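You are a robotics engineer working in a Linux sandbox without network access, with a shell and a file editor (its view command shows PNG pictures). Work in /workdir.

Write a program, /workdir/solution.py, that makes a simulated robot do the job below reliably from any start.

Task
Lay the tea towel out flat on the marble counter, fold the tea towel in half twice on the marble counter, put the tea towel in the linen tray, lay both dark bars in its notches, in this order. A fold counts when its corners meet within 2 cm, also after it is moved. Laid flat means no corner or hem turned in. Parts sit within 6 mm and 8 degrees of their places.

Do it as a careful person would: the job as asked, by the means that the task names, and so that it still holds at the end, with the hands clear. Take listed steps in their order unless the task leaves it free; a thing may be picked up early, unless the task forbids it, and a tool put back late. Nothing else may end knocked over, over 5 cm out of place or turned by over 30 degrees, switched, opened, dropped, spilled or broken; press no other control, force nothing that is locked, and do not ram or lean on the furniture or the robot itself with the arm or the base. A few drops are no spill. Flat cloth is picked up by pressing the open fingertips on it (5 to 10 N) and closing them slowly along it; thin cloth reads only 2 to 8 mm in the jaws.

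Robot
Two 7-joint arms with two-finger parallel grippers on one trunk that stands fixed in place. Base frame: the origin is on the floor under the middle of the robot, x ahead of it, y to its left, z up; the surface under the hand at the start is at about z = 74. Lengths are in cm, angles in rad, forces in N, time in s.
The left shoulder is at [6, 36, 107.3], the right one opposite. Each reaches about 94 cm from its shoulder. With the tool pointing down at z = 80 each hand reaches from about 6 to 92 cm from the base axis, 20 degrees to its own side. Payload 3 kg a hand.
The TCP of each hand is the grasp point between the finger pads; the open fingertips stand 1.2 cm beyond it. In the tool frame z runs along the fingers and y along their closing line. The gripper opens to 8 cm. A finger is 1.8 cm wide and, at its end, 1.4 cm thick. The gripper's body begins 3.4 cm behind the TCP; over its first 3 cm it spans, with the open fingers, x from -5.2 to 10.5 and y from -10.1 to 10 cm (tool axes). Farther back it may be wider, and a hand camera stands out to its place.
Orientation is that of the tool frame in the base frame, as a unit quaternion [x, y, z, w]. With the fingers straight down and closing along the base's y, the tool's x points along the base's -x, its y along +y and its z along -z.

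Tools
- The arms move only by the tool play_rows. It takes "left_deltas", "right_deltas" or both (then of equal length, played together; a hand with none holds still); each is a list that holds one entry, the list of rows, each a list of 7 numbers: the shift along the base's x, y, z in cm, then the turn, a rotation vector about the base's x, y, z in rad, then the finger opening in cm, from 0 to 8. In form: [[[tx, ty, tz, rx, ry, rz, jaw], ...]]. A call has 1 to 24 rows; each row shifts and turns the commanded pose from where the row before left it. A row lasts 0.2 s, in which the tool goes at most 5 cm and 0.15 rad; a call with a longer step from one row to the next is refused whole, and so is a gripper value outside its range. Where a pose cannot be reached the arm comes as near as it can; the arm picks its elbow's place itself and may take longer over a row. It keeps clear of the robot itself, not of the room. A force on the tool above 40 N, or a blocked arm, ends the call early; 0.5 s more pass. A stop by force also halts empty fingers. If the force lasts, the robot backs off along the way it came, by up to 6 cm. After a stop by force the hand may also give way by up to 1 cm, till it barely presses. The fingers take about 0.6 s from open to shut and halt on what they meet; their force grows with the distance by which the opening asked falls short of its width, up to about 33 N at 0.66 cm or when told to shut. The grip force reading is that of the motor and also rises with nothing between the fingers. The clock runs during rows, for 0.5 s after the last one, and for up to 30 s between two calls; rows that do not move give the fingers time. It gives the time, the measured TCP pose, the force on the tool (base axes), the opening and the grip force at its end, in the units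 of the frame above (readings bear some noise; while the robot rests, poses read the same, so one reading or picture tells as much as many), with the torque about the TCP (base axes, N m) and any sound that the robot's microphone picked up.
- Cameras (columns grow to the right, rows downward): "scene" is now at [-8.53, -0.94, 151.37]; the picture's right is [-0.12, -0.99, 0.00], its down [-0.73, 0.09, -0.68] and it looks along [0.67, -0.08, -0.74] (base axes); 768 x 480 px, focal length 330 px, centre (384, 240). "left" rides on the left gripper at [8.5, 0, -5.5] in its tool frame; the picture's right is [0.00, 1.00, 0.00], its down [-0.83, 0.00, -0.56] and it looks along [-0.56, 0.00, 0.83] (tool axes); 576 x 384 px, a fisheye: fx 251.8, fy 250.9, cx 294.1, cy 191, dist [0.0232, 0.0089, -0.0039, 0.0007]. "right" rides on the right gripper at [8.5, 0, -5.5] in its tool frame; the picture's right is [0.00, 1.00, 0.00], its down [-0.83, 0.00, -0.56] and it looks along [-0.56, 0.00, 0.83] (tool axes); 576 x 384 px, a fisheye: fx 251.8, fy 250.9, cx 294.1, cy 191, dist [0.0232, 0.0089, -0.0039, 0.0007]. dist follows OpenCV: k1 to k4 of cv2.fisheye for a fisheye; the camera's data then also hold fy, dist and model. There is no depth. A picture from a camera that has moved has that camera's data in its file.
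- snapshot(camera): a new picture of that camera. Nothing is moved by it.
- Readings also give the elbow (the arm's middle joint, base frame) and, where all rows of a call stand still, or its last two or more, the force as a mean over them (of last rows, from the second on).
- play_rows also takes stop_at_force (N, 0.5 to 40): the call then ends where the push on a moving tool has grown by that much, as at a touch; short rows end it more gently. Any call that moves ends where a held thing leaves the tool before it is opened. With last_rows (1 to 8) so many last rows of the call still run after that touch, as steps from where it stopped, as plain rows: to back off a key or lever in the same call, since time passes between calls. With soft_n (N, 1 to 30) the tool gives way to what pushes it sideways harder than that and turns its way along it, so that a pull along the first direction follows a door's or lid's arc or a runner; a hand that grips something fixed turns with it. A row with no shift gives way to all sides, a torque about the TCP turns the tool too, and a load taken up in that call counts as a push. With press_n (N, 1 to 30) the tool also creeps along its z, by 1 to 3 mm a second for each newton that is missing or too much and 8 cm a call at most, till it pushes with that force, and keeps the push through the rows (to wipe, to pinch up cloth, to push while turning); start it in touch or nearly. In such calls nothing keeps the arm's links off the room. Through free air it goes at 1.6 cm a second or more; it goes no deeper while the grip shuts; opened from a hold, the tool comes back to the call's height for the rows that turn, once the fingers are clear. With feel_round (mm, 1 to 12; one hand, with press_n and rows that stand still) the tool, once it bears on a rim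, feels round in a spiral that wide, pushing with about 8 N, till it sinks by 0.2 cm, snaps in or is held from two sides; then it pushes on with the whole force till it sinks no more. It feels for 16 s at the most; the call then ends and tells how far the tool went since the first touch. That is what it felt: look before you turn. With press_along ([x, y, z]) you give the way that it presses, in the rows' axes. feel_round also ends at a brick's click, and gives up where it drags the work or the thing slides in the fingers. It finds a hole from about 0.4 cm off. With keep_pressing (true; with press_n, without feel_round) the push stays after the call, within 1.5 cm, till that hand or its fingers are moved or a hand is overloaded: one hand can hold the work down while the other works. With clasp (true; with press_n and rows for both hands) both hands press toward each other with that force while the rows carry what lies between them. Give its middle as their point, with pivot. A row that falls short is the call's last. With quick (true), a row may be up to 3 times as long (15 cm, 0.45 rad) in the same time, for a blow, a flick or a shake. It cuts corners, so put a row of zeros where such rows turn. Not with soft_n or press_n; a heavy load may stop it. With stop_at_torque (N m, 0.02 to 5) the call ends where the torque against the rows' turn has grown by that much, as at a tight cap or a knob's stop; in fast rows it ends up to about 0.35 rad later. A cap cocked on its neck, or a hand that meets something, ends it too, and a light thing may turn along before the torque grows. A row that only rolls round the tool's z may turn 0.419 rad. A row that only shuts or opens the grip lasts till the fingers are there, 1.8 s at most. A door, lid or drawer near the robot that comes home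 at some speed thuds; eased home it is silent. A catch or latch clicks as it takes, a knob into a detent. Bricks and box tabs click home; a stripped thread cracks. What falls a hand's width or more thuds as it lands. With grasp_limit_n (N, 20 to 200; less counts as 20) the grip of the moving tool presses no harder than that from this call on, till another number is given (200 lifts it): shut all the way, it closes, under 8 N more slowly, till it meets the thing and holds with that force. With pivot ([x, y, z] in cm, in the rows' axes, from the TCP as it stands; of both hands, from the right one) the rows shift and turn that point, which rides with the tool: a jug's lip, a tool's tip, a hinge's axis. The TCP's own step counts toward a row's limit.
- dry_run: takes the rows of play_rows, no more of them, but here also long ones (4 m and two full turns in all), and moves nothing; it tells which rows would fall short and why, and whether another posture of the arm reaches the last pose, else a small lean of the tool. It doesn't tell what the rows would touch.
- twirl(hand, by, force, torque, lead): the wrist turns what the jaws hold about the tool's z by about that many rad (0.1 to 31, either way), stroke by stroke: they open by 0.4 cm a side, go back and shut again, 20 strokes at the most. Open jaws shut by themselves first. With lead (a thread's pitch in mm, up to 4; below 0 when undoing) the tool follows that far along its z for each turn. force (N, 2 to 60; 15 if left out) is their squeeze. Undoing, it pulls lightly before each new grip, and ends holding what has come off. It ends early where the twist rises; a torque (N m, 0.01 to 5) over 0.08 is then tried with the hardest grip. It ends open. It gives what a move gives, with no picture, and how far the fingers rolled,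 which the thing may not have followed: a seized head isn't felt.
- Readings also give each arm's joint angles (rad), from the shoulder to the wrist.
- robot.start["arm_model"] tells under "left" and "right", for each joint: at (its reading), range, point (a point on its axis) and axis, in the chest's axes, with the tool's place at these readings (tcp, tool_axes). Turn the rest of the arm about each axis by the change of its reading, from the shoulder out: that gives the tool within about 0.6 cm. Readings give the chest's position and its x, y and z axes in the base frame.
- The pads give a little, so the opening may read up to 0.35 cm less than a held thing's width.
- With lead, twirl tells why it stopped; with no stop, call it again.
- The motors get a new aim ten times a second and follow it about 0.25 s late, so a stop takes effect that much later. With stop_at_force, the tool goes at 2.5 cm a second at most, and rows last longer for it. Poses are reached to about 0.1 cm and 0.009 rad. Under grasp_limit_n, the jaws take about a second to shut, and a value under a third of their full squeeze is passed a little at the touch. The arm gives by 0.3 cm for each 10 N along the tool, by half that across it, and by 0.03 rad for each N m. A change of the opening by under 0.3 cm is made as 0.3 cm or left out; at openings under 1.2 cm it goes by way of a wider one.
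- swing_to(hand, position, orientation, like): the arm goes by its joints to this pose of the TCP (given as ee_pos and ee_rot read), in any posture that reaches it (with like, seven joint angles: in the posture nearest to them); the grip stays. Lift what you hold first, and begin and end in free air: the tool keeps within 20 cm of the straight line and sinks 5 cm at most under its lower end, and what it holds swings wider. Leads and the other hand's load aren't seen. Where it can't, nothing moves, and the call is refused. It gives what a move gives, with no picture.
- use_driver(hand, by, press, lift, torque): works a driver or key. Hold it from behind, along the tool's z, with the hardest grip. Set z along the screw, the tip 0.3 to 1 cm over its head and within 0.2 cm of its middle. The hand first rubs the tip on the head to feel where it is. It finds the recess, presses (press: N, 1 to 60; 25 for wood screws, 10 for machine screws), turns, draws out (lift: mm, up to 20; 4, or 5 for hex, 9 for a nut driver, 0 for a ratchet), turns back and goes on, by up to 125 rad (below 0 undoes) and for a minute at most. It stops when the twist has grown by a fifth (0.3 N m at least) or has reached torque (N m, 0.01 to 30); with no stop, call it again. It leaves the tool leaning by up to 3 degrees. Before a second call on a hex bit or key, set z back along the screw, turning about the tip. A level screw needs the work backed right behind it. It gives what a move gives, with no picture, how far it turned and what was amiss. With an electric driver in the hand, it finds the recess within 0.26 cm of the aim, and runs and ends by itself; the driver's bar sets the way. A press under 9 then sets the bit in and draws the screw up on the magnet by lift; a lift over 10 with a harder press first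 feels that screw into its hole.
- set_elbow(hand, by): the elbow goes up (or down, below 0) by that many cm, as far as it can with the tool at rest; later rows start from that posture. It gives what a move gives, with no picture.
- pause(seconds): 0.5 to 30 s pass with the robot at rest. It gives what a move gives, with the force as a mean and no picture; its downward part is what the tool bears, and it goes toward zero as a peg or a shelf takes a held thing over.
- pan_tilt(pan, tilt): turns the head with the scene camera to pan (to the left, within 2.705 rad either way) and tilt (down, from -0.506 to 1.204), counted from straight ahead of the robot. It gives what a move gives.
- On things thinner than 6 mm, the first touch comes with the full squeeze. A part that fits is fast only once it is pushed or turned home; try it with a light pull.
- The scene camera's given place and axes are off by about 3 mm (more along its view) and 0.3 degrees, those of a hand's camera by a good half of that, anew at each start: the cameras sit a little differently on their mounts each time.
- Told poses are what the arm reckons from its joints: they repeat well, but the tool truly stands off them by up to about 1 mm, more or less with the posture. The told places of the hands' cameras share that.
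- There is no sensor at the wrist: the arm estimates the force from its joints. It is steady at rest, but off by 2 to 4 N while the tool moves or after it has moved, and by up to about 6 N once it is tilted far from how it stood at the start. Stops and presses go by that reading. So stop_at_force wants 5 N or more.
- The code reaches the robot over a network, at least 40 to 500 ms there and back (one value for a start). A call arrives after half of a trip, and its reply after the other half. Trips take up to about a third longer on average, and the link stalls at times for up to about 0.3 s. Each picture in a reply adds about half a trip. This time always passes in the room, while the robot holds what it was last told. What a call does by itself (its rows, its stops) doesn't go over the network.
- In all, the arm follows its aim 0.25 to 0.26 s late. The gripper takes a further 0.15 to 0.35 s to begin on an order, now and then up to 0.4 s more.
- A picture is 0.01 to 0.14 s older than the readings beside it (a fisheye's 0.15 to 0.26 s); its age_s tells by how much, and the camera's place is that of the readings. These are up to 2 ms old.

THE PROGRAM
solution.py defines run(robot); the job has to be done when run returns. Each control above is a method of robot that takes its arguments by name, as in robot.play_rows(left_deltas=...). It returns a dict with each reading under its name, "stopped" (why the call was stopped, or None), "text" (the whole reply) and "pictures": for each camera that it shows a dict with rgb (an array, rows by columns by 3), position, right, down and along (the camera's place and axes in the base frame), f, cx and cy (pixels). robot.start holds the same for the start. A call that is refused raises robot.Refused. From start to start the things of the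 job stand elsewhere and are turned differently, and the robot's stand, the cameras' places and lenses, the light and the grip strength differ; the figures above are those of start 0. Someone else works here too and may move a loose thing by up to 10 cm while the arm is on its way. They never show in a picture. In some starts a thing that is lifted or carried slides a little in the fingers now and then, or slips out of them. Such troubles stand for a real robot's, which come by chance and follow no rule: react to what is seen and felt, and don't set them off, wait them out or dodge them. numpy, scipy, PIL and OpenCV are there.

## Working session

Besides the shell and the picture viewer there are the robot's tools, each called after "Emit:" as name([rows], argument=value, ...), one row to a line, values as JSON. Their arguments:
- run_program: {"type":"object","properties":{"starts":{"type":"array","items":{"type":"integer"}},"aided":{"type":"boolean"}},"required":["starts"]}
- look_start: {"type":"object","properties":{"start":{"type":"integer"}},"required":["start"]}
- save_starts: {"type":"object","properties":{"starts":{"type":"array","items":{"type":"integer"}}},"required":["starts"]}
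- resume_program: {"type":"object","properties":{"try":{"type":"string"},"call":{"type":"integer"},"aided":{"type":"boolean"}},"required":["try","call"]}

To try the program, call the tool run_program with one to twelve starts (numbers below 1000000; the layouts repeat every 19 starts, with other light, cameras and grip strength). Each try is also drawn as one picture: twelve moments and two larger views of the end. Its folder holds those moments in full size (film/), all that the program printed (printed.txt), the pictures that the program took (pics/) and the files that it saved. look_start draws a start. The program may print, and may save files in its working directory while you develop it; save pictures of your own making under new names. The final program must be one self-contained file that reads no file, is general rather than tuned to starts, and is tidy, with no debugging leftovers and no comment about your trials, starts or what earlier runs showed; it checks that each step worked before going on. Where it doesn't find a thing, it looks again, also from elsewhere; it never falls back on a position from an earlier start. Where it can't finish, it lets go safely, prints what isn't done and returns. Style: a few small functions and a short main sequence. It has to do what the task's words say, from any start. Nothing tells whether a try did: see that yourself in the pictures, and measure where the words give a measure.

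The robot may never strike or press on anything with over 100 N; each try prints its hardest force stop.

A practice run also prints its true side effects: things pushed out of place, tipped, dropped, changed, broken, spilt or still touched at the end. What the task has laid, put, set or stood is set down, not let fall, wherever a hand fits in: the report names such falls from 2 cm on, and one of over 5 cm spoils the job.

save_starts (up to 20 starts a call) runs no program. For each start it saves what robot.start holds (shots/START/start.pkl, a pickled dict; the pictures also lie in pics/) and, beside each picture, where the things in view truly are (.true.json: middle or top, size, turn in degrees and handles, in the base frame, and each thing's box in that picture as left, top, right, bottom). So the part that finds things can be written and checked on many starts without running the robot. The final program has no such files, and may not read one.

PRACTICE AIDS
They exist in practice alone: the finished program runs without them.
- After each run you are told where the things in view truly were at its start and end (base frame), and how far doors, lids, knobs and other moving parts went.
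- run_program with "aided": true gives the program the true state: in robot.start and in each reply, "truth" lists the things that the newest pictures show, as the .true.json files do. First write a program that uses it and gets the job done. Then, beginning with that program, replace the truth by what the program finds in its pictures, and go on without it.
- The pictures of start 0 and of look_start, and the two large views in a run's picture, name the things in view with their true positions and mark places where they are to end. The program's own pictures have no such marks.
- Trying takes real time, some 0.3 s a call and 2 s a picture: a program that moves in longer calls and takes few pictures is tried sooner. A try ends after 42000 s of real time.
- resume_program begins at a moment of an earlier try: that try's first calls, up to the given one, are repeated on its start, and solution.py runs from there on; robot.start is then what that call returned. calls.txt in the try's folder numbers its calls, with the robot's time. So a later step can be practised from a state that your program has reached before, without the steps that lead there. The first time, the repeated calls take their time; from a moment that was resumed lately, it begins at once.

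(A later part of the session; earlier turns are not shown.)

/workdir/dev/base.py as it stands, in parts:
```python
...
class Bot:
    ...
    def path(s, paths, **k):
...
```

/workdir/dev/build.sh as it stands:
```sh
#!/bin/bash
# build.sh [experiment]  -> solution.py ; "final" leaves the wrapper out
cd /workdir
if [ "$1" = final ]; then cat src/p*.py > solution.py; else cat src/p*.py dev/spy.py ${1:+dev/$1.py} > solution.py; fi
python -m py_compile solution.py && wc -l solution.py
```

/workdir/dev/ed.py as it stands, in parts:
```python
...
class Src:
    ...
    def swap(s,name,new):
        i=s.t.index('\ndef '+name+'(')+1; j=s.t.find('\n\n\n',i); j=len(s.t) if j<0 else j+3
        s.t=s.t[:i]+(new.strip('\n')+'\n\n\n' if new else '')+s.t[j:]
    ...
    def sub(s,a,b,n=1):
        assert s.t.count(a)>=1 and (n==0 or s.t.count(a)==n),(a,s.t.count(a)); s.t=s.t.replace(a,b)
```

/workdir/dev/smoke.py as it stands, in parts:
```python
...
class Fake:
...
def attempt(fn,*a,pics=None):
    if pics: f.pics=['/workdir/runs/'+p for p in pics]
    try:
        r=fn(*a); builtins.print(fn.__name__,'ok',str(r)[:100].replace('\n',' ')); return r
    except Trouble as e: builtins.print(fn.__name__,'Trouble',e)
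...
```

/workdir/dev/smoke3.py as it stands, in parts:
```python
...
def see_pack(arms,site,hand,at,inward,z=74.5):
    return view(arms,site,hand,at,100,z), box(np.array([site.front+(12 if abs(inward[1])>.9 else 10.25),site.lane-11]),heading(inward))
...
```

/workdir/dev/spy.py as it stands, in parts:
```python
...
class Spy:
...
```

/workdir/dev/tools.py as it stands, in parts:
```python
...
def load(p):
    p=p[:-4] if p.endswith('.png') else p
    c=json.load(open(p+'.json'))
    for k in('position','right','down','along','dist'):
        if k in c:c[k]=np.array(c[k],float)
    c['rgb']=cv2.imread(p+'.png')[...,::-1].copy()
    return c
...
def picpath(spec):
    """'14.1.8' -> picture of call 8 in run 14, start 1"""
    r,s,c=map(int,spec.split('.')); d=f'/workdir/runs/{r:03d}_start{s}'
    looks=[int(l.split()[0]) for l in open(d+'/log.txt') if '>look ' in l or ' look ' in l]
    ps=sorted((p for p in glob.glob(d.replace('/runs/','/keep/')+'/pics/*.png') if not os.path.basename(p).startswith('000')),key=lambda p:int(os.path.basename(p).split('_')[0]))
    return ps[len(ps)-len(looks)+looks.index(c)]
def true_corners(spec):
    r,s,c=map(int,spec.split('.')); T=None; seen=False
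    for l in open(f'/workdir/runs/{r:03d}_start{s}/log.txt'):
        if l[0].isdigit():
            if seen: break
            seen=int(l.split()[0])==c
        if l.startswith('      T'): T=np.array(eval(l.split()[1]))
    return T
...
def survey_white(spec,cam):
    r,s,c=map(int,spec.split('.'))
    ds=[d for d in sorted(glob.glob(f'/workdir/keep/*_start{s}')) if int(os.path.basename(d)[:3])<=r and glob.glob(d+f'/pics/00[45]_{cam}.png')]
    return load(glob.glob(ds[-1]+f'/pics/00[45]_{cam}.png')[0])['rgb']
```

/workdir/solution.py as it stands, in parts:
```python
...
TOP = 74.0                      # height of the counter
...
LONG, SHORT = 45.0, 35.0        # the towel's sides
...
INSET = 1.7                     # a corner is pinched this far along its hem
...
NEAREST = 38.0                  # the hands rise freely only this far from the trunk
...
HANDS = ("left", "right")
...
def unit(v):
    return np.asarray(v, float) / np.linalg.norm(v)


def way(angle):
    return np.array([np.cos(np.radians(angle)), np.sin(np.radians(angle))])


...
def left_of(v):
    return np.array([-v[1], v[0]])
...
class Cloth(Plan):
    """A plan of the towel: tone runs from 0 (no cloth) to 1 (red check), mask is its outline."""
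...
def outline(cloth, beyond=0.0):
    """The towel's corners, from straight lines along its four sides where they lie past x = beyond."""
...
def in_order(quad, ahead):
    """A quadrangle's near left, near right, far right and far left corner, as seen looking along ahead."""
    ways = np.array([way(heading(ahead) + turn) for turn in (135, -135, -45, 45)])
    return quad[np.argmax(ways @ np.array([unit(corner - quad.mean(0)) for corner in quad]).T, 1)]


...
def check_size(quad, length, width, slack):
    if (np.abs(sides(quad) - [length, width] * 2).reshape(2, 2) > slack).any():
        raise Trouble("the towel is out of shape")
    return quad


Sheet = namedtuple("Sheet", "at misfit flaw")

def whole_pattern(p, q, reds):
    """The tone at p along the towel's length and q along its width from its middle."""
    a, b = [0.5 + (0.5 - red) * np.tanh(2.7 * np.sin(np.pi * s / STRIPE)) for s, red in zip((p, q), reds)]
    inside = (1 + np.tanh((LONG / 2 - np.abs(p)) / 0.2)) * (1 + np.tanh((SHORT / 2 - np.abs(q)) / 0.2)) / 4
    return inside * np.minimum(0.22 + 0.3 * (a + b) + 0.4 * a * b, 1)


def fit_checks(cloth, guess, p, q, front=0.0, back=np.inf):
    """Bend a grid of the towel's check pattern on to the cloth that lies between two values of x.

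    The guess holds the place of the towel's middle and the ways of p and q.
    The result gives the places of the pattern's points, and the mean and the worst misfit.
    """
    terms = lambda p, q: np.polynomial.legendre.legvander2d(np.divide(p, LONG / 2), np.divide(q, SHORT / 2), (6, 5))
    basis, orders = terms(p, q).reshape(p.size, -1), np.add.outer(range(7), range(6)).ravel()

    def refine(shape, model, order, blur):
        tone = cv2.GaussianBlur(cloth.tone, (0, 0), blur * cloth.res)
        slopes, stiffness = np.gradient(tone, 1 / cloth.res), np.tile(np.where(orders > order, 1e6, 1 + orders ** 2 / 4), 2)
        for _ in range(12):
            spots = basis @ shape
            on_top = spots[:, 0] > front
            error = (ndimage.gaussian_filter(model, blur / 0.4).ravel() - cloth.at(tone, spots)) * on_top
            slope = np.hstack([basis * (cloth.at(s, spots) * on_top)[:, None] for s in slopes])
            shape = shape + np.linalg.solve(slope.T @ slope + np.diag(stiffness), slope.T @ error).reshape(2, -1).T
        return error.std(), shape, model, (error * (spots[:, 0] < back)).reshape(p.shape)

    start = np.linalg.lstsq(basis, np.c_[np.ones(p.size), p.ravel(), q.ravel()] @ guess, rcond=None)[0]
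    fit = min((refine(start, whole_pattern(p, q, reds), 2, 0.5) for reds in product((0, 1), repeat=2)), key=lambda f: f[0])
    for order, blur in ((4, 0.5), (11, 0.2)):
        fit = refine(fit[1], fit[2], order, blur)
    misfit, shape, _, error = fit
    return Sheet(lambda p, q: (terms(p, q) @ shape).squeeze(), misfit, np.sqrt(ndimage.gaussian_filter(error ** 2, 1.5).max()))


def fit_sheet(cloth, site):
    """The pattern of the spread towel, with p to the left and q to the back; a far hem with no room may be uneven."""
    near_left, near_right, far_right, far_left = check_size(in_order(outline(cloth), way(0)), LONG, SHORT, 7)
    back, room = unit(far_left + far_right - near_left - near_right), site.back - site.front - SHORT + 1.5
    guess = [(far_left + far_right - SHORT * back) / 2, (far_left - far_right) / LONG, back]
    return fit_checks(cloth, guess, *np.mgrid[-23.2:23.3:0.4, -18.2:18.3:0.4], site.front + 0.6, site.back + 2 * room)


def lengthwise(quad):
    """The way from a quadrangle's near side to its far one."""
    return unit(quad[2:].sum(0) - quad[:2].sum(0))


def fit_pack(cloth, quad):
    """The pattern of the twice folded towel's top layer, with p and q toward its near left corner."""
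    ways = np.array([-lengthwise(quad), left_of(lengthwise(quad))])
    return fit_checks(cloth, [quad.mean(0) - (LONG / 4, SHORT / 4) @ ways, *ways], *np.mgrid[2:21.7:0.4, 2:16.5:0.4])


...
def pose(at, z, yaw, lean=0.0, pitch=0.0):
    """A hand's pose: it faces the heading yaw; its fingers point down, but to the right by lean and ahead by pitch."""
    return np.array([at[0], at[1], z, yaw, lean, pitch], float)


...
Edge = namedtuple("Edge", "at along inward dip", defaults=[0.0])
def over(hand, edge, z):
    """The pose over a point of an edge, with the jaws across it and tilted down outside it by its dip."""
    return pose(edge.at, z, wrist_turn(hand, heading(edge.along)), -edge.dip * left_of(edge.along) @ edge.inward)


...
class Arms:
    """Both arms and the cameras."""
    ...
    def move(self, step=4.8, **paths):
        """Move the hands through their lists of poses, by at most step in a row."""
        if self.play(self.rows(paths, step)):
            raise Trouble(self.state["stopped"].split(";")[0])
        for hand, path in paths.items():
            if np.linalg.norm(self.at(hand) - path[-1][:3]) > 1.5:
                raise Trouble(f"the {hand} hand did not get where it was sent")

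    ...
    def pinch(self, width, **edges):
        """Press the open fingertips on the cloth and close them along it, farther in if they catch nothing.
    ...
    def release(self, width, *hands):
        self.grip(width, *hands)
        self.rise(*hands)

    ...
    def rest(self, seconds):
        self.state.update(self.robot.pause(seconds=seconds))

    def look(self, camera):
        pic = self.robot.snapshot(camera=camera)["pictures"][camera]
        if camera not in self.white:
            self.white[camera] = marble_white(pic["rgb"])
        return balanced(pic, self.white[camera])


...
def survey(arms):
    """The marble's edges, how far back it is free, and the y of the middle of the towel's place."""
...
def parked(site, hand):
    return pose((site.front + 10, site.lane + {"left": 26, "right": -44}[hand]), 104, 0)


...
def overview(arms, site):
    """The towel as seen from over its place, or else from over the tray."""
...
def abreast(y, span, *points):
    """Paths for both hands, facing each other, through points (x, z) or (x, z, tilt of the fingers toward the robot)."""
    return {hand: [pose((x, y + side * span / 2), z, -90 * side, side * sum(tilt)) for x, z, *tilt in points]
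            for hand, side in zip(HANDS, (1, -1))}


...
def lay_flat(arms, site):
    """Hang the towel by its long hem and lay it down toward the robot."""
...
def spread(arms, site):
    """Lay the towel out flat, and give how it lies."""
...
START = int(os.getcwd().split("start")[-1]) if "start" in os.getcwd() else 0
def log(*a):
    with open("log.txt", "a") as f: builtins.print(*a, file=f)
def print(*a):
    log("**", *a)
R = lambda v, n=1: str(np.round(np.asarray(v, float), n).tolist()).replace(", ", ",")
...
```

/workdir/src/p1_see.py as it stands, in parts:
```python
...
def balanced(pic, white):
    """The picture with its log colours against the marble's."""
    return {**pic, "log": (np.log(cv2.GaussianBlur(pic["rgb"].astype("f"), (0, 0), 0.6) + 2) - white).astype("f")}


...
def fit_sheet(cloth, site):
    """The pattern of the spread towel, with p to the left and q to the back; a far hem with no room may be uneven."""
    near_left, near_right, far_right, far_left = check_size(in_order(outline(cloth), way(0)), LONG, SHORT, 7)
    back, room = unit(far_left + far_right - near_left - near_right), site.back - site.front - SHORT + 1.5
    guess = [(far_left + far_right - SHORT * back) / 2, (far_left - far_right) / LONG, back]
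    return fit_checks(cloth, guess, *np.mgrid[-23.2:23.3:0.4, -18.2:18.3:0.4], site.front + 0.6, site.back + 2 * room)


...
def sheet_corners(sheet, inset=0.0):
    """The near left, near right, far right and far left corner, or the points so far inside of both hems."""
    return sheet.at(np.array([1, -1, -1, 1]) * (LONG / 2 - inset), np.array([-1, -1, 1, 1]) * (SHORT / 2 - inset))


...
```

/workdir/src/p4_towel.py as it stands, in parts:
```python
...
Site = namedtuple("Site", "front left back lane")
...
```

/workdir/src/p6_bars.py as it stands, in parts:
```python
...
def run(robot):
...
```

```bash
cd /workdir; for d in runs/079_* runs/080_*; do echo $d; sed 's/ J[lr]\[[^]]*\]//g' $d/log.txt | cut -c1-260; done
```

```text
runs/079_start277
1 [0]  left
      T [[45.1,-15.7,74.8],[44.6,-14.6,74.3],[44.4,-14.7,74.1],[44.2,-14.0,75.3]] 0.26 76.4
      B [44.5,-38.0,74.8,82.0,0.0] [49.6,-50.7,74.8,-90.0,0.0]
      Y [68.5,-52.0,76.3,-90.0]
2 [186] see_pack>view>move L[52.2,-3.0,98.7] F[2,-1,-1] o1.52
3 [0] see_pack>view>see_cloth>look left
   in_order [[44.4,-15.6],[62.4,-14.6],[62.4,7.6],[44.4,7.6]] sides [18.0,22.2,18.0,23.2]
   fit_pack std 0.035 flaw 0.09
   pack [-0.0,1.3] [-0.7,-0.2]
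4 [191] tighten>stroke>move L[48.3,5.2,87.9] F[0,0,-1] o3.04 R[48.5,-12.2,87.9] F[1,0,1] o3.04
5 [192] tighten>stroke>touch_down>move L[48.4,5.1,80.5] F[0,-1,0] o3.04 R[48.3,-12.0,80.6] F[0,0,1] o3.04
6 [194] tighten>stroke>touch_down>feel L[48.4,5.1,76.2] F[-1,0,0] o3.04 R[48.5,-12.2,76.2] F[1,0,1] o3.04
      T [[45.1,-15.7,74.4],[44.5,-14.6,74.3],[44.4,-14.7,74.1],[44.1,-14.0,74.8]] 0.26 75.9
7 [197] tighten>stroke>press L[48.4,4.8,75.8] F[1,-3,9] o3.02 R[48.5,-13.6,75.8] F[0,6,10] o3.04
      T [[45.0,-16.0,74.2],[44.5,-14.8,74.1],[44.4,-14.9,74.1],[44.0,-14.6,74.5]] 0.25 75.9
8 [199] tighten>stroke>rise>move L[48.4,4.9,87.7] F[0,-1,0] o3.04 R[48.4,-13.9,87.5] F[1,0,2] o3.04
      T [[44.8,-15.7,74.4],[44.3,-14.5,74.3],[44.2,-14.6,74.1],[43.9,-14.1,75.1]] 0.25 75.9
9 [202] move R[50.2,-36.1,104.1] F[0,-1,1] o3.04
10 [205] see_pack>view>move L[52.2,-3.0,98.6] F[0,2,0] o1.52
11 [0] see_pack>view>see_cloth>look left
   in_order [[44.7,-15.4],[62.2,-15.4],[62.2,6.7],[44.1,7.7]] sides [17.5,22.1,18.1,23.1]
   fit_pack std 0.037 flaw 0.09
   pack [-0.7,1.1] [-0.6,-0.1]
runs/080_start301
opening 0.36 [44.1   3.92 75.35] t: 220.9
left_ee_pos: [55.49, 38.66, 104.09]
left_ee_rot: [0.002, 1.0, 0.002, -0.001]
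left_force: [0.9, -2.5, 0.0]
left_mean force: [0.89, -2.58, -0.01]
left_moment: [0.47, -0.03, -0.14]
left_opening: 1.5
left_grip_force: 0.2
left_joint angles: [0.138, -0.122, -0.187, 2.29, -0.031, 0.974, -0.033]
left_elbow: [10.41, 36.89, 139.7]
right_ee_pos: [44.1, 3.92, 75.35]
right_ee_rot: [-0.595, 0.596, -0.382, 0.38]
right_force: [1.4, 2.5, 3.1]
right_mean force: [1.11, 1.93, 1.8]
right_moment: [-0.5, 0.05, -0.04]
right_opening: 0.36
right_grip_force: 39.8
right_joint angles: [0.974, 0.679, 0.051, 2.206, -2.004, 1.044, 1.297]
right_elbow: [20.4, -14.11, 126.7]
right joints allow a turn about the tool's z of: [0.873, -5.061]
chest position: [0.01, 0.02, 107.29]
chest axes: [[1.0, 0.0, 0.0], [0.0, 1.0, 0.0], [0.0, 0.0, 1.0]]
head pan, tilt: [-0.12, 0.833]
1 [0]  right
      T [[43.6,4.1,75.6],[44.0,2.2,75.4],[43.0,4.8,75.8],[43.4,4.0,75.8]] 0.26 77.1
      B [48.3,-41.6,74.8,-94.0,0.0] [54.2,-33.8,74.8,-98.0,0.0]
2 [225] move R[59.2,3.9,103.9] F[-2,0,-1] o0.36
      T [[59.3,4.0,104.5],[59.2,2.1,103.8],[59.2,4.7,105.2],[59.3,4.0,104.7]] 0.1 105.2
3 [0]  scene
      T [[59.3,4.0,104.4],[59.2,2.1,103.8],[59.2,4.7,105.2],[59.4,4.0,104.6]] 0.09 105.2
```

```bash
cd /workdir; cat > dev/film.py <<'E'
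import cv2,numpy as np,sys,glob,os
# film.py cols scale run.start first last [camera] : the program's own pictures in order
cols,k=int(sys.argv[1]),float(sys.argv[2]); r,s=sys.argv[3].split('.'); a,b=int(sys.argv[4]),int(sys.argv[5]); cam=sys.argv[6] if len(sys.argv)>6 else ''
d=f'{int(r):03d}_start{s}'; d='runs/'+d if glob.glob(f'runs/{d}/pics/*png') else 'keep/'+d
ims=[]
for f in sorted(glob.glob(f'{d}/pics/*{cam}.png')):
    if a<=int(os.path.basename(f).split('_')[0])<=b:
        im=cv2.resize(cv2.resize(cv2.imread(f),(576,384))[:300],None,fx=k,fy=k,interpolation=cv2.INTER_AREA); cv2.putText(im,os.path.basename(f)[:-4],(4,14),0,.5,(0,220,0),2); ims.append(im)
ims+=[ims[0]*0]*(-len(ims)%cols)
cv2.imwrite('v/a.png',np.vstack([np.hstack(ims[i:i+cols]) for i in range(0,len(ims),cols)]))
E
python3 dev/film.py 7 0.45 78.294 174 595; cat dev/f2q.py
```

```text
import sys,re,glob,numpy as np
rows=[]
for run in sys.argv[1:]:
  for d in sorted(glob.glob(f'runs/{int(run):03d}_start*')):
    T=None; who=last=''; r=None
    try: L=open(d+'/log.txt').read().split('\n')
    except: continue
    for l in L:
        if l[:1].isdigit():
            last,who=who,l.split()[2]
            if 'fold_once' in who and 'fold_once' not in last: S=T; r=None
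            if 'fold_again' in who and 'fold_again' not in last:
                A,B=S[:,0].argsort()[:2],S[:,0].argsort()[2:]
                nl,nr=A[np.argsort(-S[A,1])]; fl,fr=B[np.argsort(-S[B,1])]; o=[fr,nr,nl,fl]
                r=dict(name=d[5:].replace('_start','.'),sk=sk,f1=T[o],flat=S[o]); rows.append(r)
        if l.startswith('      T'): T=np.array(eval(l.split()[1]))
        if l.startswith('   fit_sheet'): sk=float(l.split()[4])
        if l.startswith('   in_order'): sd=eval(l.split('sides ')[1])
        if l.startswith('   fit_pack') and r:
            k='tray' if 'right' in look else 'pack'
            if k not in r: r[k]=T[o]; r[k+'sd']=sd
        if l.startswith('   pack') and r: r.setdefault(k+'top',eval(l.split('] [')[0][8:]+']'))
        if l[:1].isdigit() and '>look' in l: look=l
import pickle; pickle.dump(rows,open('/tmp/f2.pk','wb'))
sp=lambda T,n=3:np.linalg.norm((T[:,None]-T)[...,:n],axis=2).max()
R=[r for r in rows if 'pack' in r]
for r in R:
    P=r['pack']; F=r['f1']; b=P[:2].mean(0)
    s=f"{r['name']} sk{r['sk']:+.1f} Ldy{F[3,1]-F[2,1]:+.1f} Rdy{F[0,1]-F[1,1]:+.1f} | split{P[2,0]-P[3,0]:+.1f},{P[2,1]-P[3,1]:+.1f} mid{P[2:,0].mean()-b[0]:+.1f},{P[2:,1].mean()-b[1]:+.1f} z{P[2,2]-74:.1f},{P[3,2]-74:.1f} {sp(P,2):.1f}/{sp(P):.1f} w{r['packsd'][0]:.1f} {r.get('packtop','')}"
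    if 'tray' in r: s+=f" | {sp(r['tray'],2):.1f}/{sp(r['tray']):.1f}"
    print(s)
```

View /workdir/v/a.png

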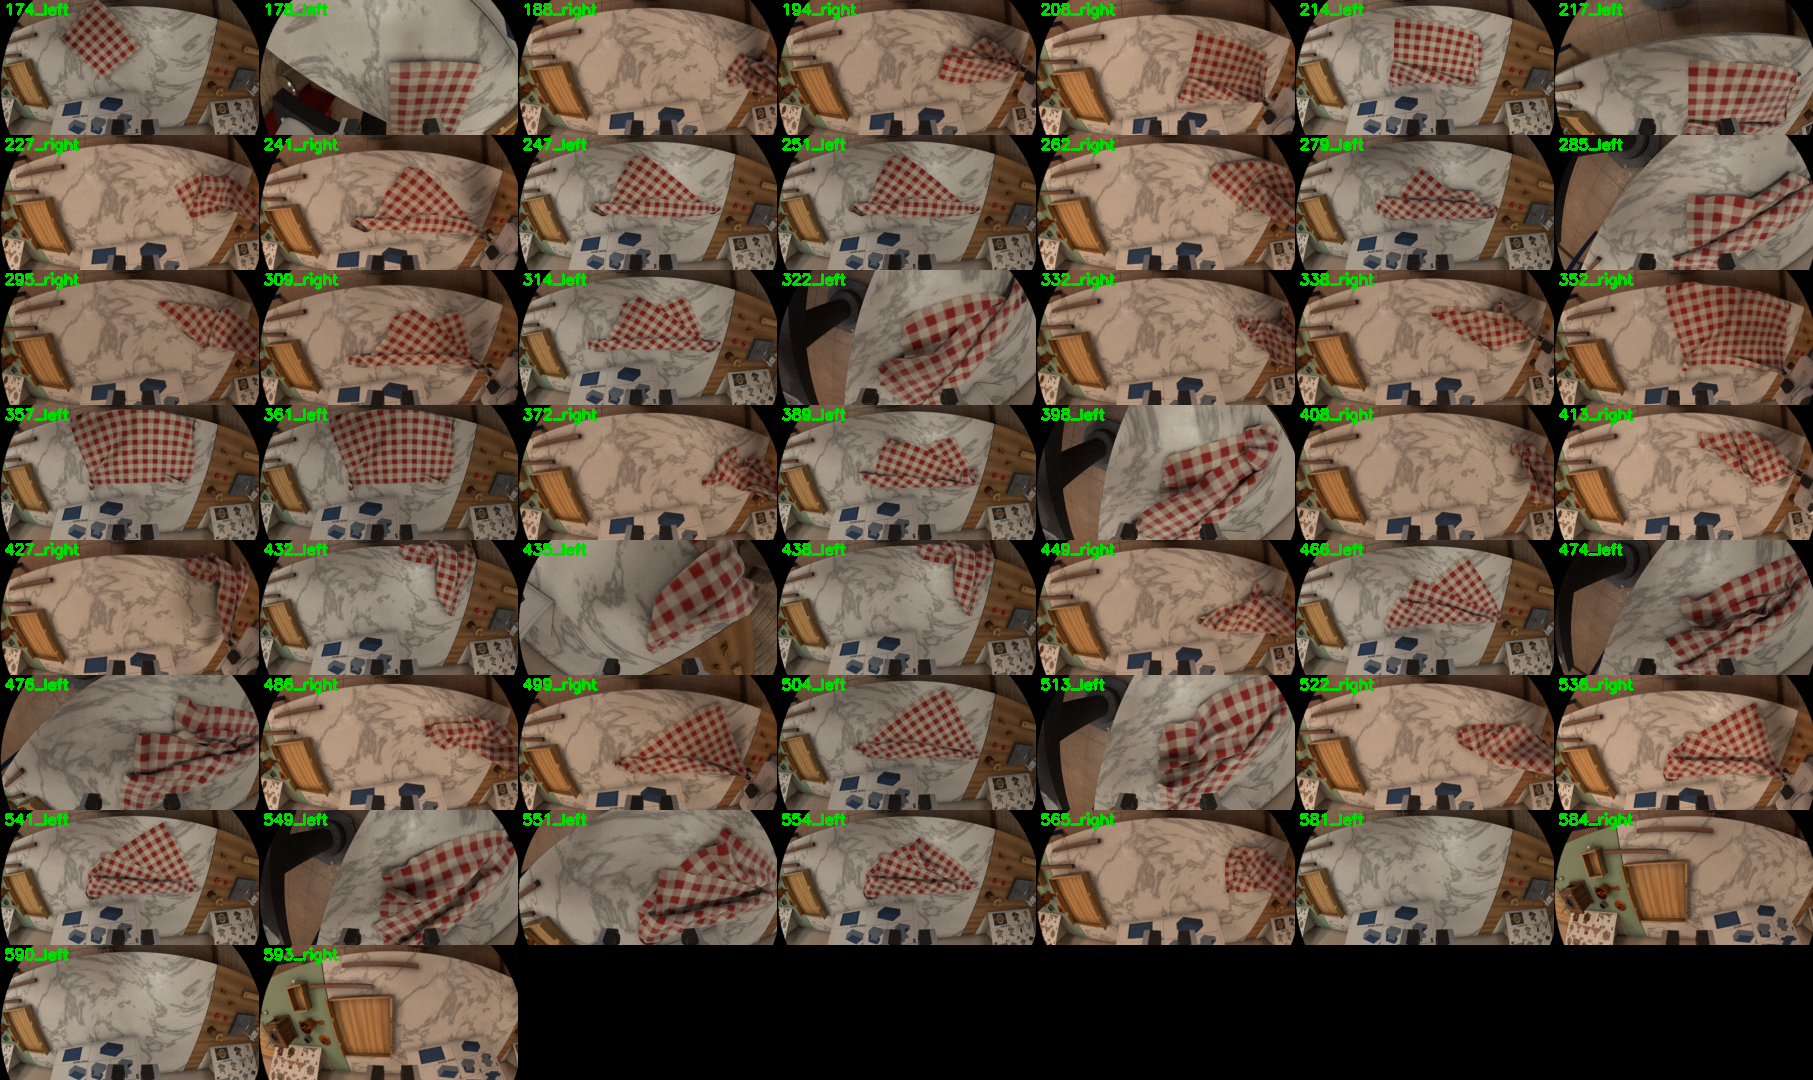

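```bash
cd /workdir; cat >> dev/f1q.py <<'E'
import os
if os.environ.get('ALL'):
    for side in 'LR':
        for run in sorted({r[0][:3] for r in rows}):
            b=np.array([r[1:] for r in rows if r[0][-1]==side and r[0][:3]==run]); print(side,run,len(b),'off',np.median(b[:,1]).round(2),'offs',b[:,1].round(1).tolist(),'dx',b[:,5].round(1).tolist())
E
ALL=1 python3 dev/f1q.py 63 64 65 66 67 68 75 | tail -16; for r in 063 064 065 067 068 075; do f=$(ls runs/${r}_*/solution.py | head -1); echo $r $(grep -n "at, behind = " $f | cut -c1-150); done; grep -n "fit_sheet\|      T" runs/075_start271/log.txt | sed -n '1,60p' | grep -B1 -A1 fit_sheet | tail -4 | cut -c1-230
```

```text
075.268R [ 0.6 -0.6  1.8  1.8 -0.3 -0.5 -1. ]
075.274L [ 0.2  0.   2.2  1.5 -0.9 -0.5  1.3]
L 063 12 off 0.1 offs [-0.4, 0.2, 0.5, -0.2, -0.0, -0.1, 0.0, -1.8, 0.4, 0.4, 0.2, 0.5] dx [0.3, 0.2, 0.3, -0.1, 0.4, 0.1, 0.4, -3.0, -0.1, 0.4, 0.1, 0.4]
L 064 11 off -0.1 offs [-0.2, 0.5, 0.0, 0.5, -0.1, -0.1, 0.2, -0.2, -0.1, -0.4, -0.2] dx [-0.2, 0.3, 0.1, 0.5, 0.4, -0.1, 0.4, 0.0, 0.2, 0.0, -0.3]
L 065 10 off 0.07 offs [-0.0, 0.2, 0.4, -0.1, 0.0, 0.1, -0.2, 0.0, 0.2, 0.3] dx [0.4, 0.3, 0.4, -0.1, 0.6, 0.3, -0.3, -0.2, 0.4, 0.0]
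L 066 11 off 0.0 offs [-0.1, 0.2, -0.1, 0.0, -0.0, -0.6, 0.2, 0.3, -0.1, 0.0, 0.0] dx [0.2, 0.4, -0.2, 0.2, 0.4, -0.4, 0.3, 0.4, -0.4, 0.2, -0.3]
L 067 11 off 0.25 offs [0.4, -0.1, 0.3, 0.1, 0.2, 0.2, 0.4, 0.4, 0.1, 0.0, 0.1] dx [0.4, 0.2, 0.4, 0.4, 0.4, 0.3, 0.1, 0.3, 0.3, 0.1, -0.1]
L 068 8 off 0.23 offs [0.1, 0.8, 0.4, 0.1, -0.7, 0.6, 0.1, 0.3] dx [0.2, 1.3, 0.0, 0.4, -2.3, 0.2, 0.3, 0.4]
L 075 11 off 0.25 offs [0.2, 0.5, 0.4, 0.1, 0.0, 0.2, 0.2, 0.0, 0.4, 0.5, 0.7] dx [-0.1, 0.0, 0.0, -0.2, -0.1, -0.1, -0.2, -0.5, 0.0, 0.4, 0.3]
R 063 12 off -0.07 offs [-0.6, -0.1, 0.0, -0.4, 0.0, -0.4, -0.0, -1.9, 0.2, -0.1, -0.0, 0.1] dx [-0.4, 0.0, -0.4, -0.3, -0.1, -0.1, 0.3, -2.9, -0.1, -0.1, -0.2, -0.1]
R 064 11 off -0.2 offs [-0.3, -0.1, -0.2, 0.1, 0.1, -0.2, -0.1, -0.4, -0.2, -0.5, 0.3] dx [0.0, -0.2, -0.2, 0.1, 0.1, -0.1, 0.2, -0.1, -0.1, -0.1, 0.4]
R 065 10 off -0.15 offs [-0.4, 0.1, -0.0, -0.7, -0.5, -0.1, 0.1, -0.2, 0.1, -0.2] dx [0.1, 0.1, 0.1, -0.7, -0.2, -0.3, 0.4, -0.1, -0.1, 0.0]
R 066 11 off -0.2 offs [-0.2, -0.3, -0.1, -0.5, -0.2, -0.2, 0.1, 0.0, -0.0, -0.1, -0.2] dx [-0.1, -0.1, -0.2, -0.2, -0.4, 0.3, -0.1, -0.1, -0.2, 0.2, 0.2]
R 067 11 off -0.1 offs [-0.3, -0.3, -0.1, 0.0, -0.2, 0.2, 0.0, 0.1, -0.2, -0.1, 1.2] dx [0.2, 0.3, -0.1, 0.1, 0.2, 0.0, -0.1, -0.2, -0.3, 0.0, 1.4]
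R 068 8 off -0.12 offs [-0.2, -0.0, -0.1, -0.3, -0.3, 0.1, -0.1, -0.2] dx [0.2, 0.4, -0.2, 0.1, 0.0, 0.0, 0.0, -0.1]
R 075 11 off -0.15 offs [-0.0, -0.4, -0.6, 0.4, -0.7, -0.4, 0.1, 0.6, -1.7, 0.0, -0.2] dx [0.1, -0.5, -0.5, 1.1, -3.1, -0.3, 0.3, 0.8, 0.0, 0.1, -0.3]
063 1026: at, behind = sheet.at([side __pycache__ dev keep old pics runs sheet_old.txt shots solution.py src start0 v (LONG / 2 - 2.5)] __pycache__ dev keep old pics runs sheet_old.txt shots solution.py src start0 v 2, [0, 4])
064 1029: at, behind = sheet.at([side __pycache__ dev keep old pics runs sheet_old.txt shots solution.py src start0 v (LONG / 2 - 2.5)] __pycache__ dev keep old pics runs sheet_old.txt shots solution.py src start0 v 2, [0, 4])
065 1029: at, behind = sheet.at([side __pycache__ dev keep old pics runs sheet_old.txt shots solution.py src start0 v (LONG / 2 - 2.5)] __pycache__ dev keep old pics runs sheet_old.txt shots solution.py src start0 v 2, [0, 4])
067 1031: at, behind = sheet.at([side __pycache__ dev keep old pics runs sheet_old.txt shots solution.py src start0 v (LONG / 2 - 2.5)] __pycache__ dev keep old pics runs sheet_old.txt shots solution.py src start0 v 2, [0, 4])
068 1031: at, behind = sheet.at([side __pycache__ dev keep old pics runs sheet_old.txt shots solution.py src start0 v (LONG / 2 - 2.5)] __pycache__ dev keep old pics runs sheet_old.txt shots solution.py src start0 v 2, [0, 4])
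075 1036: at, behind = sheet.at([side __pycache__ dev keep old pics runs sheet_old.txt shots solution.py src start0 v (LONG / 2 - 2.5)] __pycache__ dev keep old pics runs sheet_old.txt shots solution.py src start0 v 2, np.array([0, 4]) + 0.25 __pycache__ dev keep old pics runs sheet_old.txt shots solution.py src start0 v side)
96:      T [[47.1,29.7,74.9],[46.3,-15.1,74.6],[81.4,-15.0,74.3],[82.0,30.3,74.9]] 0.98 75.4
98:      T [[47.2,29.7,75.1],[46.5,-14.6,74.6],[81.3,-14.9,74.3],[81.8,30.3,74.6]] 0.98 75.4
103:   fit_sheet U 0.60 skew 0.86 std 0.052 flaw 0.16 tips [-0.2,-0.1,-0.1,0.0] sides [45.7,34.9,45.3,35.6] quad [[46.3,30.0],[46.0,-15.7],[81.0,-15.1],[81.9,30.2]]
108:      T [[49.2,30.3,75.0],[48.2,-14.6,74.5],[79.9,-15.2,74.3],[80.4,30.3,74.6]] 0.92 75.7
```

```bash
cd /workdir; cp -r src old/src_078; cat dev/ed.py | head -30; cat dev/f8.py; python3 - <<'E'
import sys; sys.path.insert(0,'dev')
from ed import Src
with Src('p1_see') as s:
    s.sub('Sheet = namedtuple("Sheet", "at misfit flaw")','Sheet = namedtuple("Sheet", "at misfit flaw reds")')
    s.swap('fit_checks','''def fit_checks(cloth, guess, p, q, reds=None, front=0.0, back=np.inf):
    """Bend a grid of the towel's check pattern, from guessed places, on to the cloth between two values of x.

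    The result gives the places of the pattern's points, the mean and the worst misfit, and which stripes are red.
    """
    terms = lambda p, q: np.polynomial.legendre.legvander2d(np.divide(p, LONG / 2), np.divide(q, SHORT / 2), (6, 5))
    basis, orders = terms(p, q).reshape(p.size, -1), np.add.outer(range(7), range(6)).ravel()

    def refine(shape, reds, order, blur):
        tone = cv2.GaussianBlur(cloth.tone, (0, 0), blur * cloth.res)
        model = ndimage.gaussian_filter(whole_pattern(p, q, reds), blur / 0.4).ravel()
        slopes, stiffness = np.gradient(tone, 1 / cloth.res), np.tile(np.where(orders > order, 1e6, 1 + orders ** 2 / 4), 2)
        for _ in range(12):
            spots = basis @ shape
            on_top = spots[:, 0] > front
            error = (model - cloth.at(tone, spots)) * on_top
            slope = np.hstack([basis * (cloth.at(s, spots) * on_top)[:, None] for s in slopes])
            shape = shape + np.linalg.solve(slope.T @ slope + np.diag(stiffness), slope.T @ error).reshape(2, -1).T
        return error.std(), shape, reds, (error * (spots[:, 0] < back)).reshape(p.shape)

    start = np.linalg.lstsq(basis, guess(p.ravel(), q.ravel()), rcond=None)[0]
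    fit = min((refine(start, these, 2, 0.5) for these in ([reds] if reds else product((0, 1), repeat=2))), key=lambda f: f[0])
    for order, blur in ((4, 0.5), (11, 0.2)):
        fit = refine(fit[1], fit[2], order, blur)
    misfit, shape, reds, error = fit
    flaw = np.sqrt(ndimage.gaussian_filter(error ** 2, 1.5).max())
    return Sheet(lambda p, q: (terms(p, q) @ shape).squeeze(), misfit, flaw, reds)


def even(middle, ways):
    """The places of a pattern that lies evenly, with the towel's middle at a place and p and q along two ways."""
    return lambda p, q: middle + np.c_[p, q] @ np.array(ways)
''')
    s.sub('''    guess = [(far_left + far_right - SHORT * back) / 2, (far_left - far_right) / LONG, back]
    return fit_checks(cloth, guess, *np.mgrid[-23.2:23.3:0.4, -18.2:18.3:0.4], site.front + 0.6, site.back + 2 * room)
''','''    guess = even((far_left + far_right - SHORT * back) / 2, [(far_left - far_right) / LONG, back])
    return fit_checks(cloth, guess, *np.mgrid[-23.2:23.3:0.4, -18.2:18.3:0.4], None, site.front + 0.6, site.back + 2 * room)


def fit_end(cloth, site, sheet, side):
    """The pattern along the spread towel's left (1) or right (-1) hem, refined in a close picture."""
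    p, q = np.mgrid[13:23.3:0.4, -12:12.1:0.4]
    return fit_checks(cloth, sheet.at, side * p, q, sheet.reds)
''')
    s.sub('fit_checks(cloth, [quad.mean(0) - (LONG / 4, SHORT / 4) @ ways, *ways], *np','fit_checks(cloth, even(quad.mean(0) - (LONG / 4, SHORT / 4) @ ways, ways), *np')
E
cat > dev/r1.py <<'E'
TRIES, ROUNDS = 1, 6
def hem_middle(sheet, side):
    at, behind = sheet.at([side * (LONG / 2 - 2.5)] * 2, np.array([0, 4]) + 0.1 * side - 0.15)
    return Edge(at, -side * left_of(unit(behind - at)), np.zeros(2))
def fold_once(arms, site, sheet):
    sides = dict(zip(HANDS, (1, -1)))
    arms.jaw.update(left=4.8, right=4.8)
    arms.move(**{hand: [over(hand, hem_middle(sheet, side), z) for z in (92, 88)] for hand, side in sides.items()})
    ends = {hand: fit_end(Cloth(arms.look(hand), site), site, sheet, side) for hand, side in sides.items()}
    edges = {hand: hem_middle(ends[hand], side) for hand, side in sides.items()}
    log("   ends", [(R(edges[h].at, 2), R(edges[h].at - hem_middle(sheet, s).at, 2), round(float(ends[h].misfit), 3)) for h, s in sides.items()])
    arms.pinch(4.8, **edges)
    left, right = arms.at("left"), arms.at("right")
    span, edge, x = np.linalg.norm(left - right), site.front, site.front + 20.5
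    arms.move(step=3, **abreast(site.lane, span, ((left[0] + right[0]) / 2, 94), (edge - 4, 94)))
    arms.rest(1)
    arms.move(step=2.5, **abreast(site.lane, span, (edge - 4, 89.5), (edge + 3, 89.5), (edge + 10, 87, 10),
                                  (x - 6, 81, 25), (x - 3.5, 77.7, 25), (x, 77.6, 25)))
def arc(middle, half, shift):
    rows = ((0, 0.975, 5, 10), (25, 0.9, 8, 2), (60, 0.85, 10, 0), (110, 0.85, 10, -4), (140, 0.9, 8, -14), (160, 0.965, 5.5, -21), (179, 1.015, 3.8, -25))
    return [pose(middle + share * half * way(90 + turn) + shift * min(turn / 160, 1), TOP + height, turn - 90, lean) for turn, share, height, lean in rows]
def truth(arms):
    return np.array([t for t in arms.robot.truth if t["name"] == "tea towel"][0]["own_corners"])
def peek(arms, site, tag):
    arms.jaw["right"] = 1.5
    arms.move(right=[pose((max(site.front + 7, NEAREST), site.lane - 31), 96, 0)])
    arms.look("right")
    T = truth(arms)
    log("   peek", tag, R(T[ORDER]), R(arms.at("left")))
    arms.move(right=[parked(site, "right")])
    return T[ORDER]
def unfold(arms, site, sheet):
    cloth = overview(arms, site)
    quad = check_size(in_order(outline(cloth), way(0)), LONG, SHORT / 2, 4)
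    ways = [unit(quad[3] - quad[2]), lengthwise(quad)]
    top = fit_checks(cloth, even(quad[2:].mean(0), ways), *np.mgrid[-21.7:21.8:0.4, -15.5:-3:0.4], sheet.reds)
    log("   strip", R(quad), round(top.misfit, 3), R(top.at([22.5, -22.5], [-17.5] * 2)))
    edges = {hand: Edge(top.at(side * (LONG / 2 - INSET), 3 - SHORT / 2), -side * ways[0], np.zeros(2)) for hand, side in zip(HANDS, (1, -1))}
    arms.move(**{hand: [over(hand, edge, 92)] for hand, edge in edges.items()})
    arms.pinch(4.2, **edges)
    lay_flat(arms, site)
def trial(robot):
    global ORDER
    arms = Arms(robot); site = survey(arms)
    for rnd in range(2):
        sheet = spread(arms, site)
        S = truth(arms); A, B = S[:, 0].argsort()[:2], S[:, 0].argsort()[2:]
        nl, nr = A[np.argsort(-S[A, 1])]; fl, fr = B[np.argsort(-S[B, 1])]; ORDER = [fr, nr, nl, fl]
        log("   flat", R(S[ORDER]), sheet.reds)
        fold_once(arms, site, sheet)
        left, right = arms.at("left")[:2], arms.at("right")[:2]
        middle, half, shift = (left + right) / 2, np.linalg.norm(left - right) / 2, np.zeros(2)
        arms.release(6, "right")
        peek(arms, site, "strip")
        arms.move(step=2.5, left=arc(middle, half, shift))
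        T = peek(arms, site, "first")
        back = (0, 2, 3)[START % 3]
        for k in range(0 if rnd else 3):
            old = arc(middle, half, shift)
            shift = shift + 0.8 * (T[:2, :2].mean(0) - T[2:, :2].mean(0))
            arms.move(step=2.5, left=old[back:-1][::-1] + arc(middle, half, shift)[back + 1:])
            T = peek(arms, site, f"back{back}:{R(shift)}")
        if rnd:
            arms.release(6, "left")
            see_pack(arms, site, "left", (site.front + 12, site.lane - 11), way(90))
            return log("   peek", "released", R(truth(arms)[ORDER]), "[0,0,0]")
        arms.move(step=2.5, left=arc(middle, half, shift)[-2::-1] + [pose(left, TOP + 3.8, -90, 25)])
        arms.release(6, "left")
        unfold(arms, site, sheet)
E
dev/build.sh r1; python3 - <<'E'
import re
s=open('/workdir/solution.py').read()
print([l for l in s.split('\n') if 'fit_checks(' in l])
E
cat dev/smoke3.py | head -60
```

```text
import re
class Src:
    def __init__(s,name): s.p='/workdir/src/'+name+'.py'; s.t=open(s.p).read()
    def __enter__(s): return s
    def __exit__(s,*e):
        if not e[0]: open(s.p,'w').write(s.t.rstrip('\n')+'\n')
    def swap(s,name,new):
        i=s.t.index('\ndef '+name+'(')+1; j=s.t.find('\n\n\n',i); j=len(s.t) if j<0 else j+3
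        s.t=s.t[:i]+(new.strip('\n')+'\n\n\n' if new else '')+s.t[j:]
    def method(s,name,new):
        i=s.t.index('\n    def '+name+'(')+1; j=s.t.find('\n\n    def ',i); j=len(s.t) if j<0 else j+2
        s.t=s.t[:i]+(new.strip('\n')+'\n\n' if new else '')+s.t[j:]
    def sub(s,a,b,n=1):
        assert s.t.count(a)>=1 and (n==0 or s.t.count(a)==n),(a,s.t.count(a)); s.t=s.t.replace(a,b)
TRIES, ROUNDS = 1, 8
1444 solution.py
['def fit_checks(cloth, guess, p, q, reds=None, front=0.0, back=np.inf):', '    return fit_checks(cloth, guess, *np.mgrid[-23.2:23.3:0.4, -18.2:18.3:0.4], None, site.front + 0.6, site.back + 2 * room)', '    return fit_checks(cloth, sheet.at, side * p, q, sheet.reds)', '    return fit_checks(cloth, even(quad.mean(0) - (LONG / 4, SHORT / 4) @ ways, ways), *np.mgrid[2:21.7:0.4, 2:16.5:0.4])', '    top = fit_checks(cloth, even(quad[2:].mean(0), ways), *np.mgrid[-21.7:21.8:0.4, -15.5:-3:0.4], sheet.reds)']
s=open('/workdir/dev/smoke.py').read()
exec(s[:s.index("for h in HANDS: arms.white")]); exec(s[s.index("def attempt"):s.index("a='016_start10")])
f.pics=['/workdir/shots/10/pics/000_left']
shape=np.zeros((42,2)); shape[0]=(65,14); shape[6]=(0.5,22.5); shape[1]=(17.5,0)
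sh=Sheet(lambda p,q:(np.polynomial.legendre.legvander2d(np.divide(p,22.5),np.divide(q,17.5),(6,5))@shape).squeeze(),.05,.2)
def box(c,a): return np.array([c+u*11.25*way(a)+v*8.75*way(a+90) for u,v in ((-1,1),(-1,-1),(1,-1),(1,1))])
real=see_pack
def see_pack(arms,site,hand,at,inward,z=74.5):
    return view(arms,site,hand,at,100,z), box(np.array([site.front+(12 if abs(inward[1])>.9 else 10.25),site.lane-11]),heading(inward))
attempt(brush,arms,box(np.array([57.,3]),90)); attempt(unskew,arms,site,sh,1.5); attempt(fold_once,arms,site,sh); attempt(fold_again,arms,site); attempt(check_folded,arms,site); pk=box(np.array([57.,3]),90)
see_tray=lambda *a:(Pose(np.array([73.,-37]),0),None)
attempt(put_in_tray,arms,site,pk); attempt(check_stowed,arms,site); attempt(real,arms,site,'left',(60,10),way(0))
attempt(lay_flat,arms,site); attempt(put_down,arms,site)
```

```bash
cd /workdir; cat dev/tools.py | head -50; cat > dev/smoke4.py <<'E'
import sys; sys.path.insert(0,'/workdir/dev')
from tools import *
E
head -40 dev/smoke.py
```

```text
import cv2,numpy as np,json,pickle,glob,os,sys
def proj(c,P):
    d=np.asarray(P,float)-c['position']
    x,y,z=d@c['right'],d@c['down'],d@c['along']
    if 'dist' in c:
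        r=np.maximum(np.hypot(x,y),1e-9);th=np.arctan2(r,z);k=c['dist']
        td=th*(1+k[0]*th**2+k[1]*th**4+k[2]*th**6+k[3]*th**8)
        return np.stack([c['cx']+c['f']*td*x/r,c['cy']+c['fy']*td*y/r],-1)
    return np.stack([c['cx']+c['f']*x/z,c['cy']+c['f']*y/z],-1)
def load(p):
    p=p[:-4] if p.endswith('.png') else p
    c=json.load(open(p+'.json'))
    for k in('position','right','down','along','dist'):
        if k in c:c[k]=np.array(c[k],float)
    c['rgb']=cv2.imread(p+'.png')[...,::-1].copy()
    return c
def top(c,x0,x1,y0,y1,s,z=74.1):
    X,Y=np.meshgrid(x1-np.arange(int((x1-x0)*s))/s,y1-np.arange(int((y1-y0)*s))/s,indexing='ij')
    uv=proj(c,np.stack([X,Y,np.full_like(X,z)],-1)).astype('f')
    return cv2.remap(c['rgb'][...,::-1].copy(),uv[...,0],uv[...,1],cv2.INTER_CUBIC)
def truth(i,name):
    out=[]
    for c in('scene','left','right'):
        for x in json.load(open(f'/workdir/shots/{i}/pics/000_{c}.true.json'))['things']:
            x.pop('box',None)
            if x['name']==name and x not in out: out.append(x)
    return out
def grid(ims,n):
    h=max(i.shape[0] for i in ims);w=max(i.shape[1] for i in ims)
    ims=[cv2.copyMakeBorder(i,0,h-i.shape[0],0,w-i.shape[1],0) for i in ims]
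    while len(ims)%n: ims.append(ims[0]*0)
    return np.vstack([np.hstack(ims[i:i+n]) for i in range(0,len(ims),n)])
def picpath(spec):
    """'14.1.8' -> picture of call 8 in run 14, start 1"""
    r,s,c=map(int,spec.split('.')); d=f'/workdir/runs/{r:03d}_start{s}'
    looks=[int(l.split()[0]) for l in open(d+'/log.txt') if '>look ' in l or ' look ' in l]
    ps=sorted((p for p in glob.glob(d.replace('/runs/','/keep/')+'/pics/*.png') if not os.path.basename(p).startswith('000')),key=lambda p:int(os.path.basename(p).split('_')[0]))
    return ps[len(ps)-len(looks)+looks.index(c)]
def true_corners(spec):
    r,s,c=map(int,spec.split('.')); T=None; seen=False
    for l in open(f'/workdir/runs/{r:03d}_start{s}/log.txt'):
        if l[0].isdigit():
            if seen: break
            seen=int(l.split()[0])==c
        if l.startswith('      T'): T=np.array(eval(l.split()[1]))
    return T
def layout(i):
    t=truth(i%19,'marble counter')[0]['top']; return t[0]-29.5,t[1]
def survey_white(spec,cam):
    r,s,c=map(int,spec.split('.'))
import sys;sys.path.insert(0,'/workdir/dev')
from tools import *
os.chdir('/tmp'); 
if os.path.exists('log.txt'): os.remove('log.txt')
exec(open('/workdir/solution.py').read())
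class Fake:
    class Refused(Exception): pass
    def __init__(s):
        s.start=pickle.load(open('/workdir/shots/10/start.pkl','rb')); s.st={k:v for k,v in s.start.items() if k!='pictures'}; s.pics=[]; s.hold=0.5; s.t=0
    def play_rows(s,**k):
        n=set()
        for h in HANDS:
            if h+'_deltas' in k:
                rows=np.array(k[h+'_deltas'][0]); n.add(len(rows)); assert 1<=len(rows)<=24 and rows.shape[1]==7
                assert np.linalg.norm(rows[:,:3],axis=1).max()<=5 and np.linalg.norm(rows[:,3:6],axis=1).max()<=.15 and 0<=rows[:,6].min()<=rows[:,6].max()<=8
                s.st[h+'_ee_pos']=(np.array(s.st[h+'_ee_pos'])+rows[:,:3].sum(0)).tolist(); r=Rotation.from_quat(s.st[h+'_ee_rot'])
                for x in rows: r=Rotation.from_rotvec(x[3:6])*r
                s.st[h+'_ee_rot']=r.as_quat().tolist(); s.st[h+'_opening']=max(rows[-1,6],s.hold)
        assert len(n)==1; s.t+=.2*n.pop()+.5
        return {**s.st,'stopped':None,'t':s.t}
    def pause(s,seconds): return {**s.st,'stopped':None}
    def snapshot(s,camera):
        p=s.pics.pop(0) if len(s.pics)>1 else s.pics[0]
        return {'pictures':{camera:load(p)}}
f=Fake(); arms=Arms(Spy(f)); site=Site(45.2,51.2,84.5,14.2)
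for h in HANDS: arms.white[h]=marble_white(load(glob.glob(f'/workdir/runs/016_start10/pics/00[45]_{h}.png')[0])['rgb'])
def attempt(fn,*a,pics=None):
    if pics: f.pics=['/workdir/runs/'+p for p in pics]
    try:
        r=fn(*a); builtins.print(fn.__name__,'ok',str(r)[:100].replace('\n',' ')); return r
    except Trouble as e: builtins.print(fn.__name__,'Trouble',e)
a='016_start10/pics/'
attempt(survey,arms,pics=[a+'001_scene',a+'004_left',a+'005_right'])
cl=attempt(overview,arms,site,pics=[a+'009_left'])
attempt(spread_by_corner,arms,site,cl,pics=[a+'011_left',a+'035_right'])
attempt(shake_out,arms,site,pics=[a+'009_left'])
attempt(draw_in,arms,site,'left',Corner(np.array([45.,30]),way(-90),way(0),0))
attempt(lay_diagonal,arms,site); attempt(pinch_mate,arms,site,pics=[a+'035_right'])
for k in range(4): attempt(lay_flat,arms,site)
for p in ('099_left',):
```

```bash
cd /workdir; tail -5 dev/tools.py; cat > dev/smoke4.py <<'E'
s=open('/workdir/dev/smoke.py').read()
exec(s[:s.index("for h in HANDS: arms.white")]); exec(s[s.index("def attempt"):s.index("a='016_start10")])
site=Site(45.0,42.2,85.3,8.2)
for h in HANDS: arms.white[h]=survey_white('75.271.62',h)
f.pics=[picpath('75.271.62')]
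sh=fit_sheet(Cloth(arms.look('left'),site),site); builtins.print(sh[1:],sheet_corners(sh))
TR=[{'name':'tea towel','own_corners':true_corners('75.271.62')}]
def truth(arms): return TR[0]['own_corners']
def survey(arms): return site
def spread(arms,site): f.pics=[picpath('75.271.62')]; return sh
Arms.look=lambda s,c:balanced(load(picpath('75.271.62')),W)
W=arms.white['left']
check_size=lambda q,*a:q
attempt(trial,Spy(Fake()))
E
python3 dev/smoke4.py; grep "^   [a-z]" /tmp/log.txt | cut -c1-200
```

```text
    t=truth(i%19,'marble counter')[0]['top']; return t[0]-29.5,t[1]
def survey_white(spec,cam):
    r,s,c=map(int,spec.split('.'))
    ds=[d for d in sorted(glob.glob(f'/workdir/keep/*_start{s}')) if int(os.path.basename(d)[:3])<=r and glob.glob(d+f'/pics/00[45]_{cam}.png')]
    return load(glob.glob(ds[-1]+f'/pics/00[45]_{cam}.png')[0])['rgb']<string>:47: RuntimeWarning: invalid value encountered in divide
Traceback (most recent call last):
  File "/workdir/dev/smoke4.py", line 6, in <module>
    sh=fit_sheet(Cloth(arms.look('left'),site),site); builtins.print(sh[1:],sheet_corners(sh))
  File "<string>", line 1353, in g
  File "<string>", line 319, in fit_sheet
  File "<string>", line 250, in outline
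Trouble: the towel is out of shape
```

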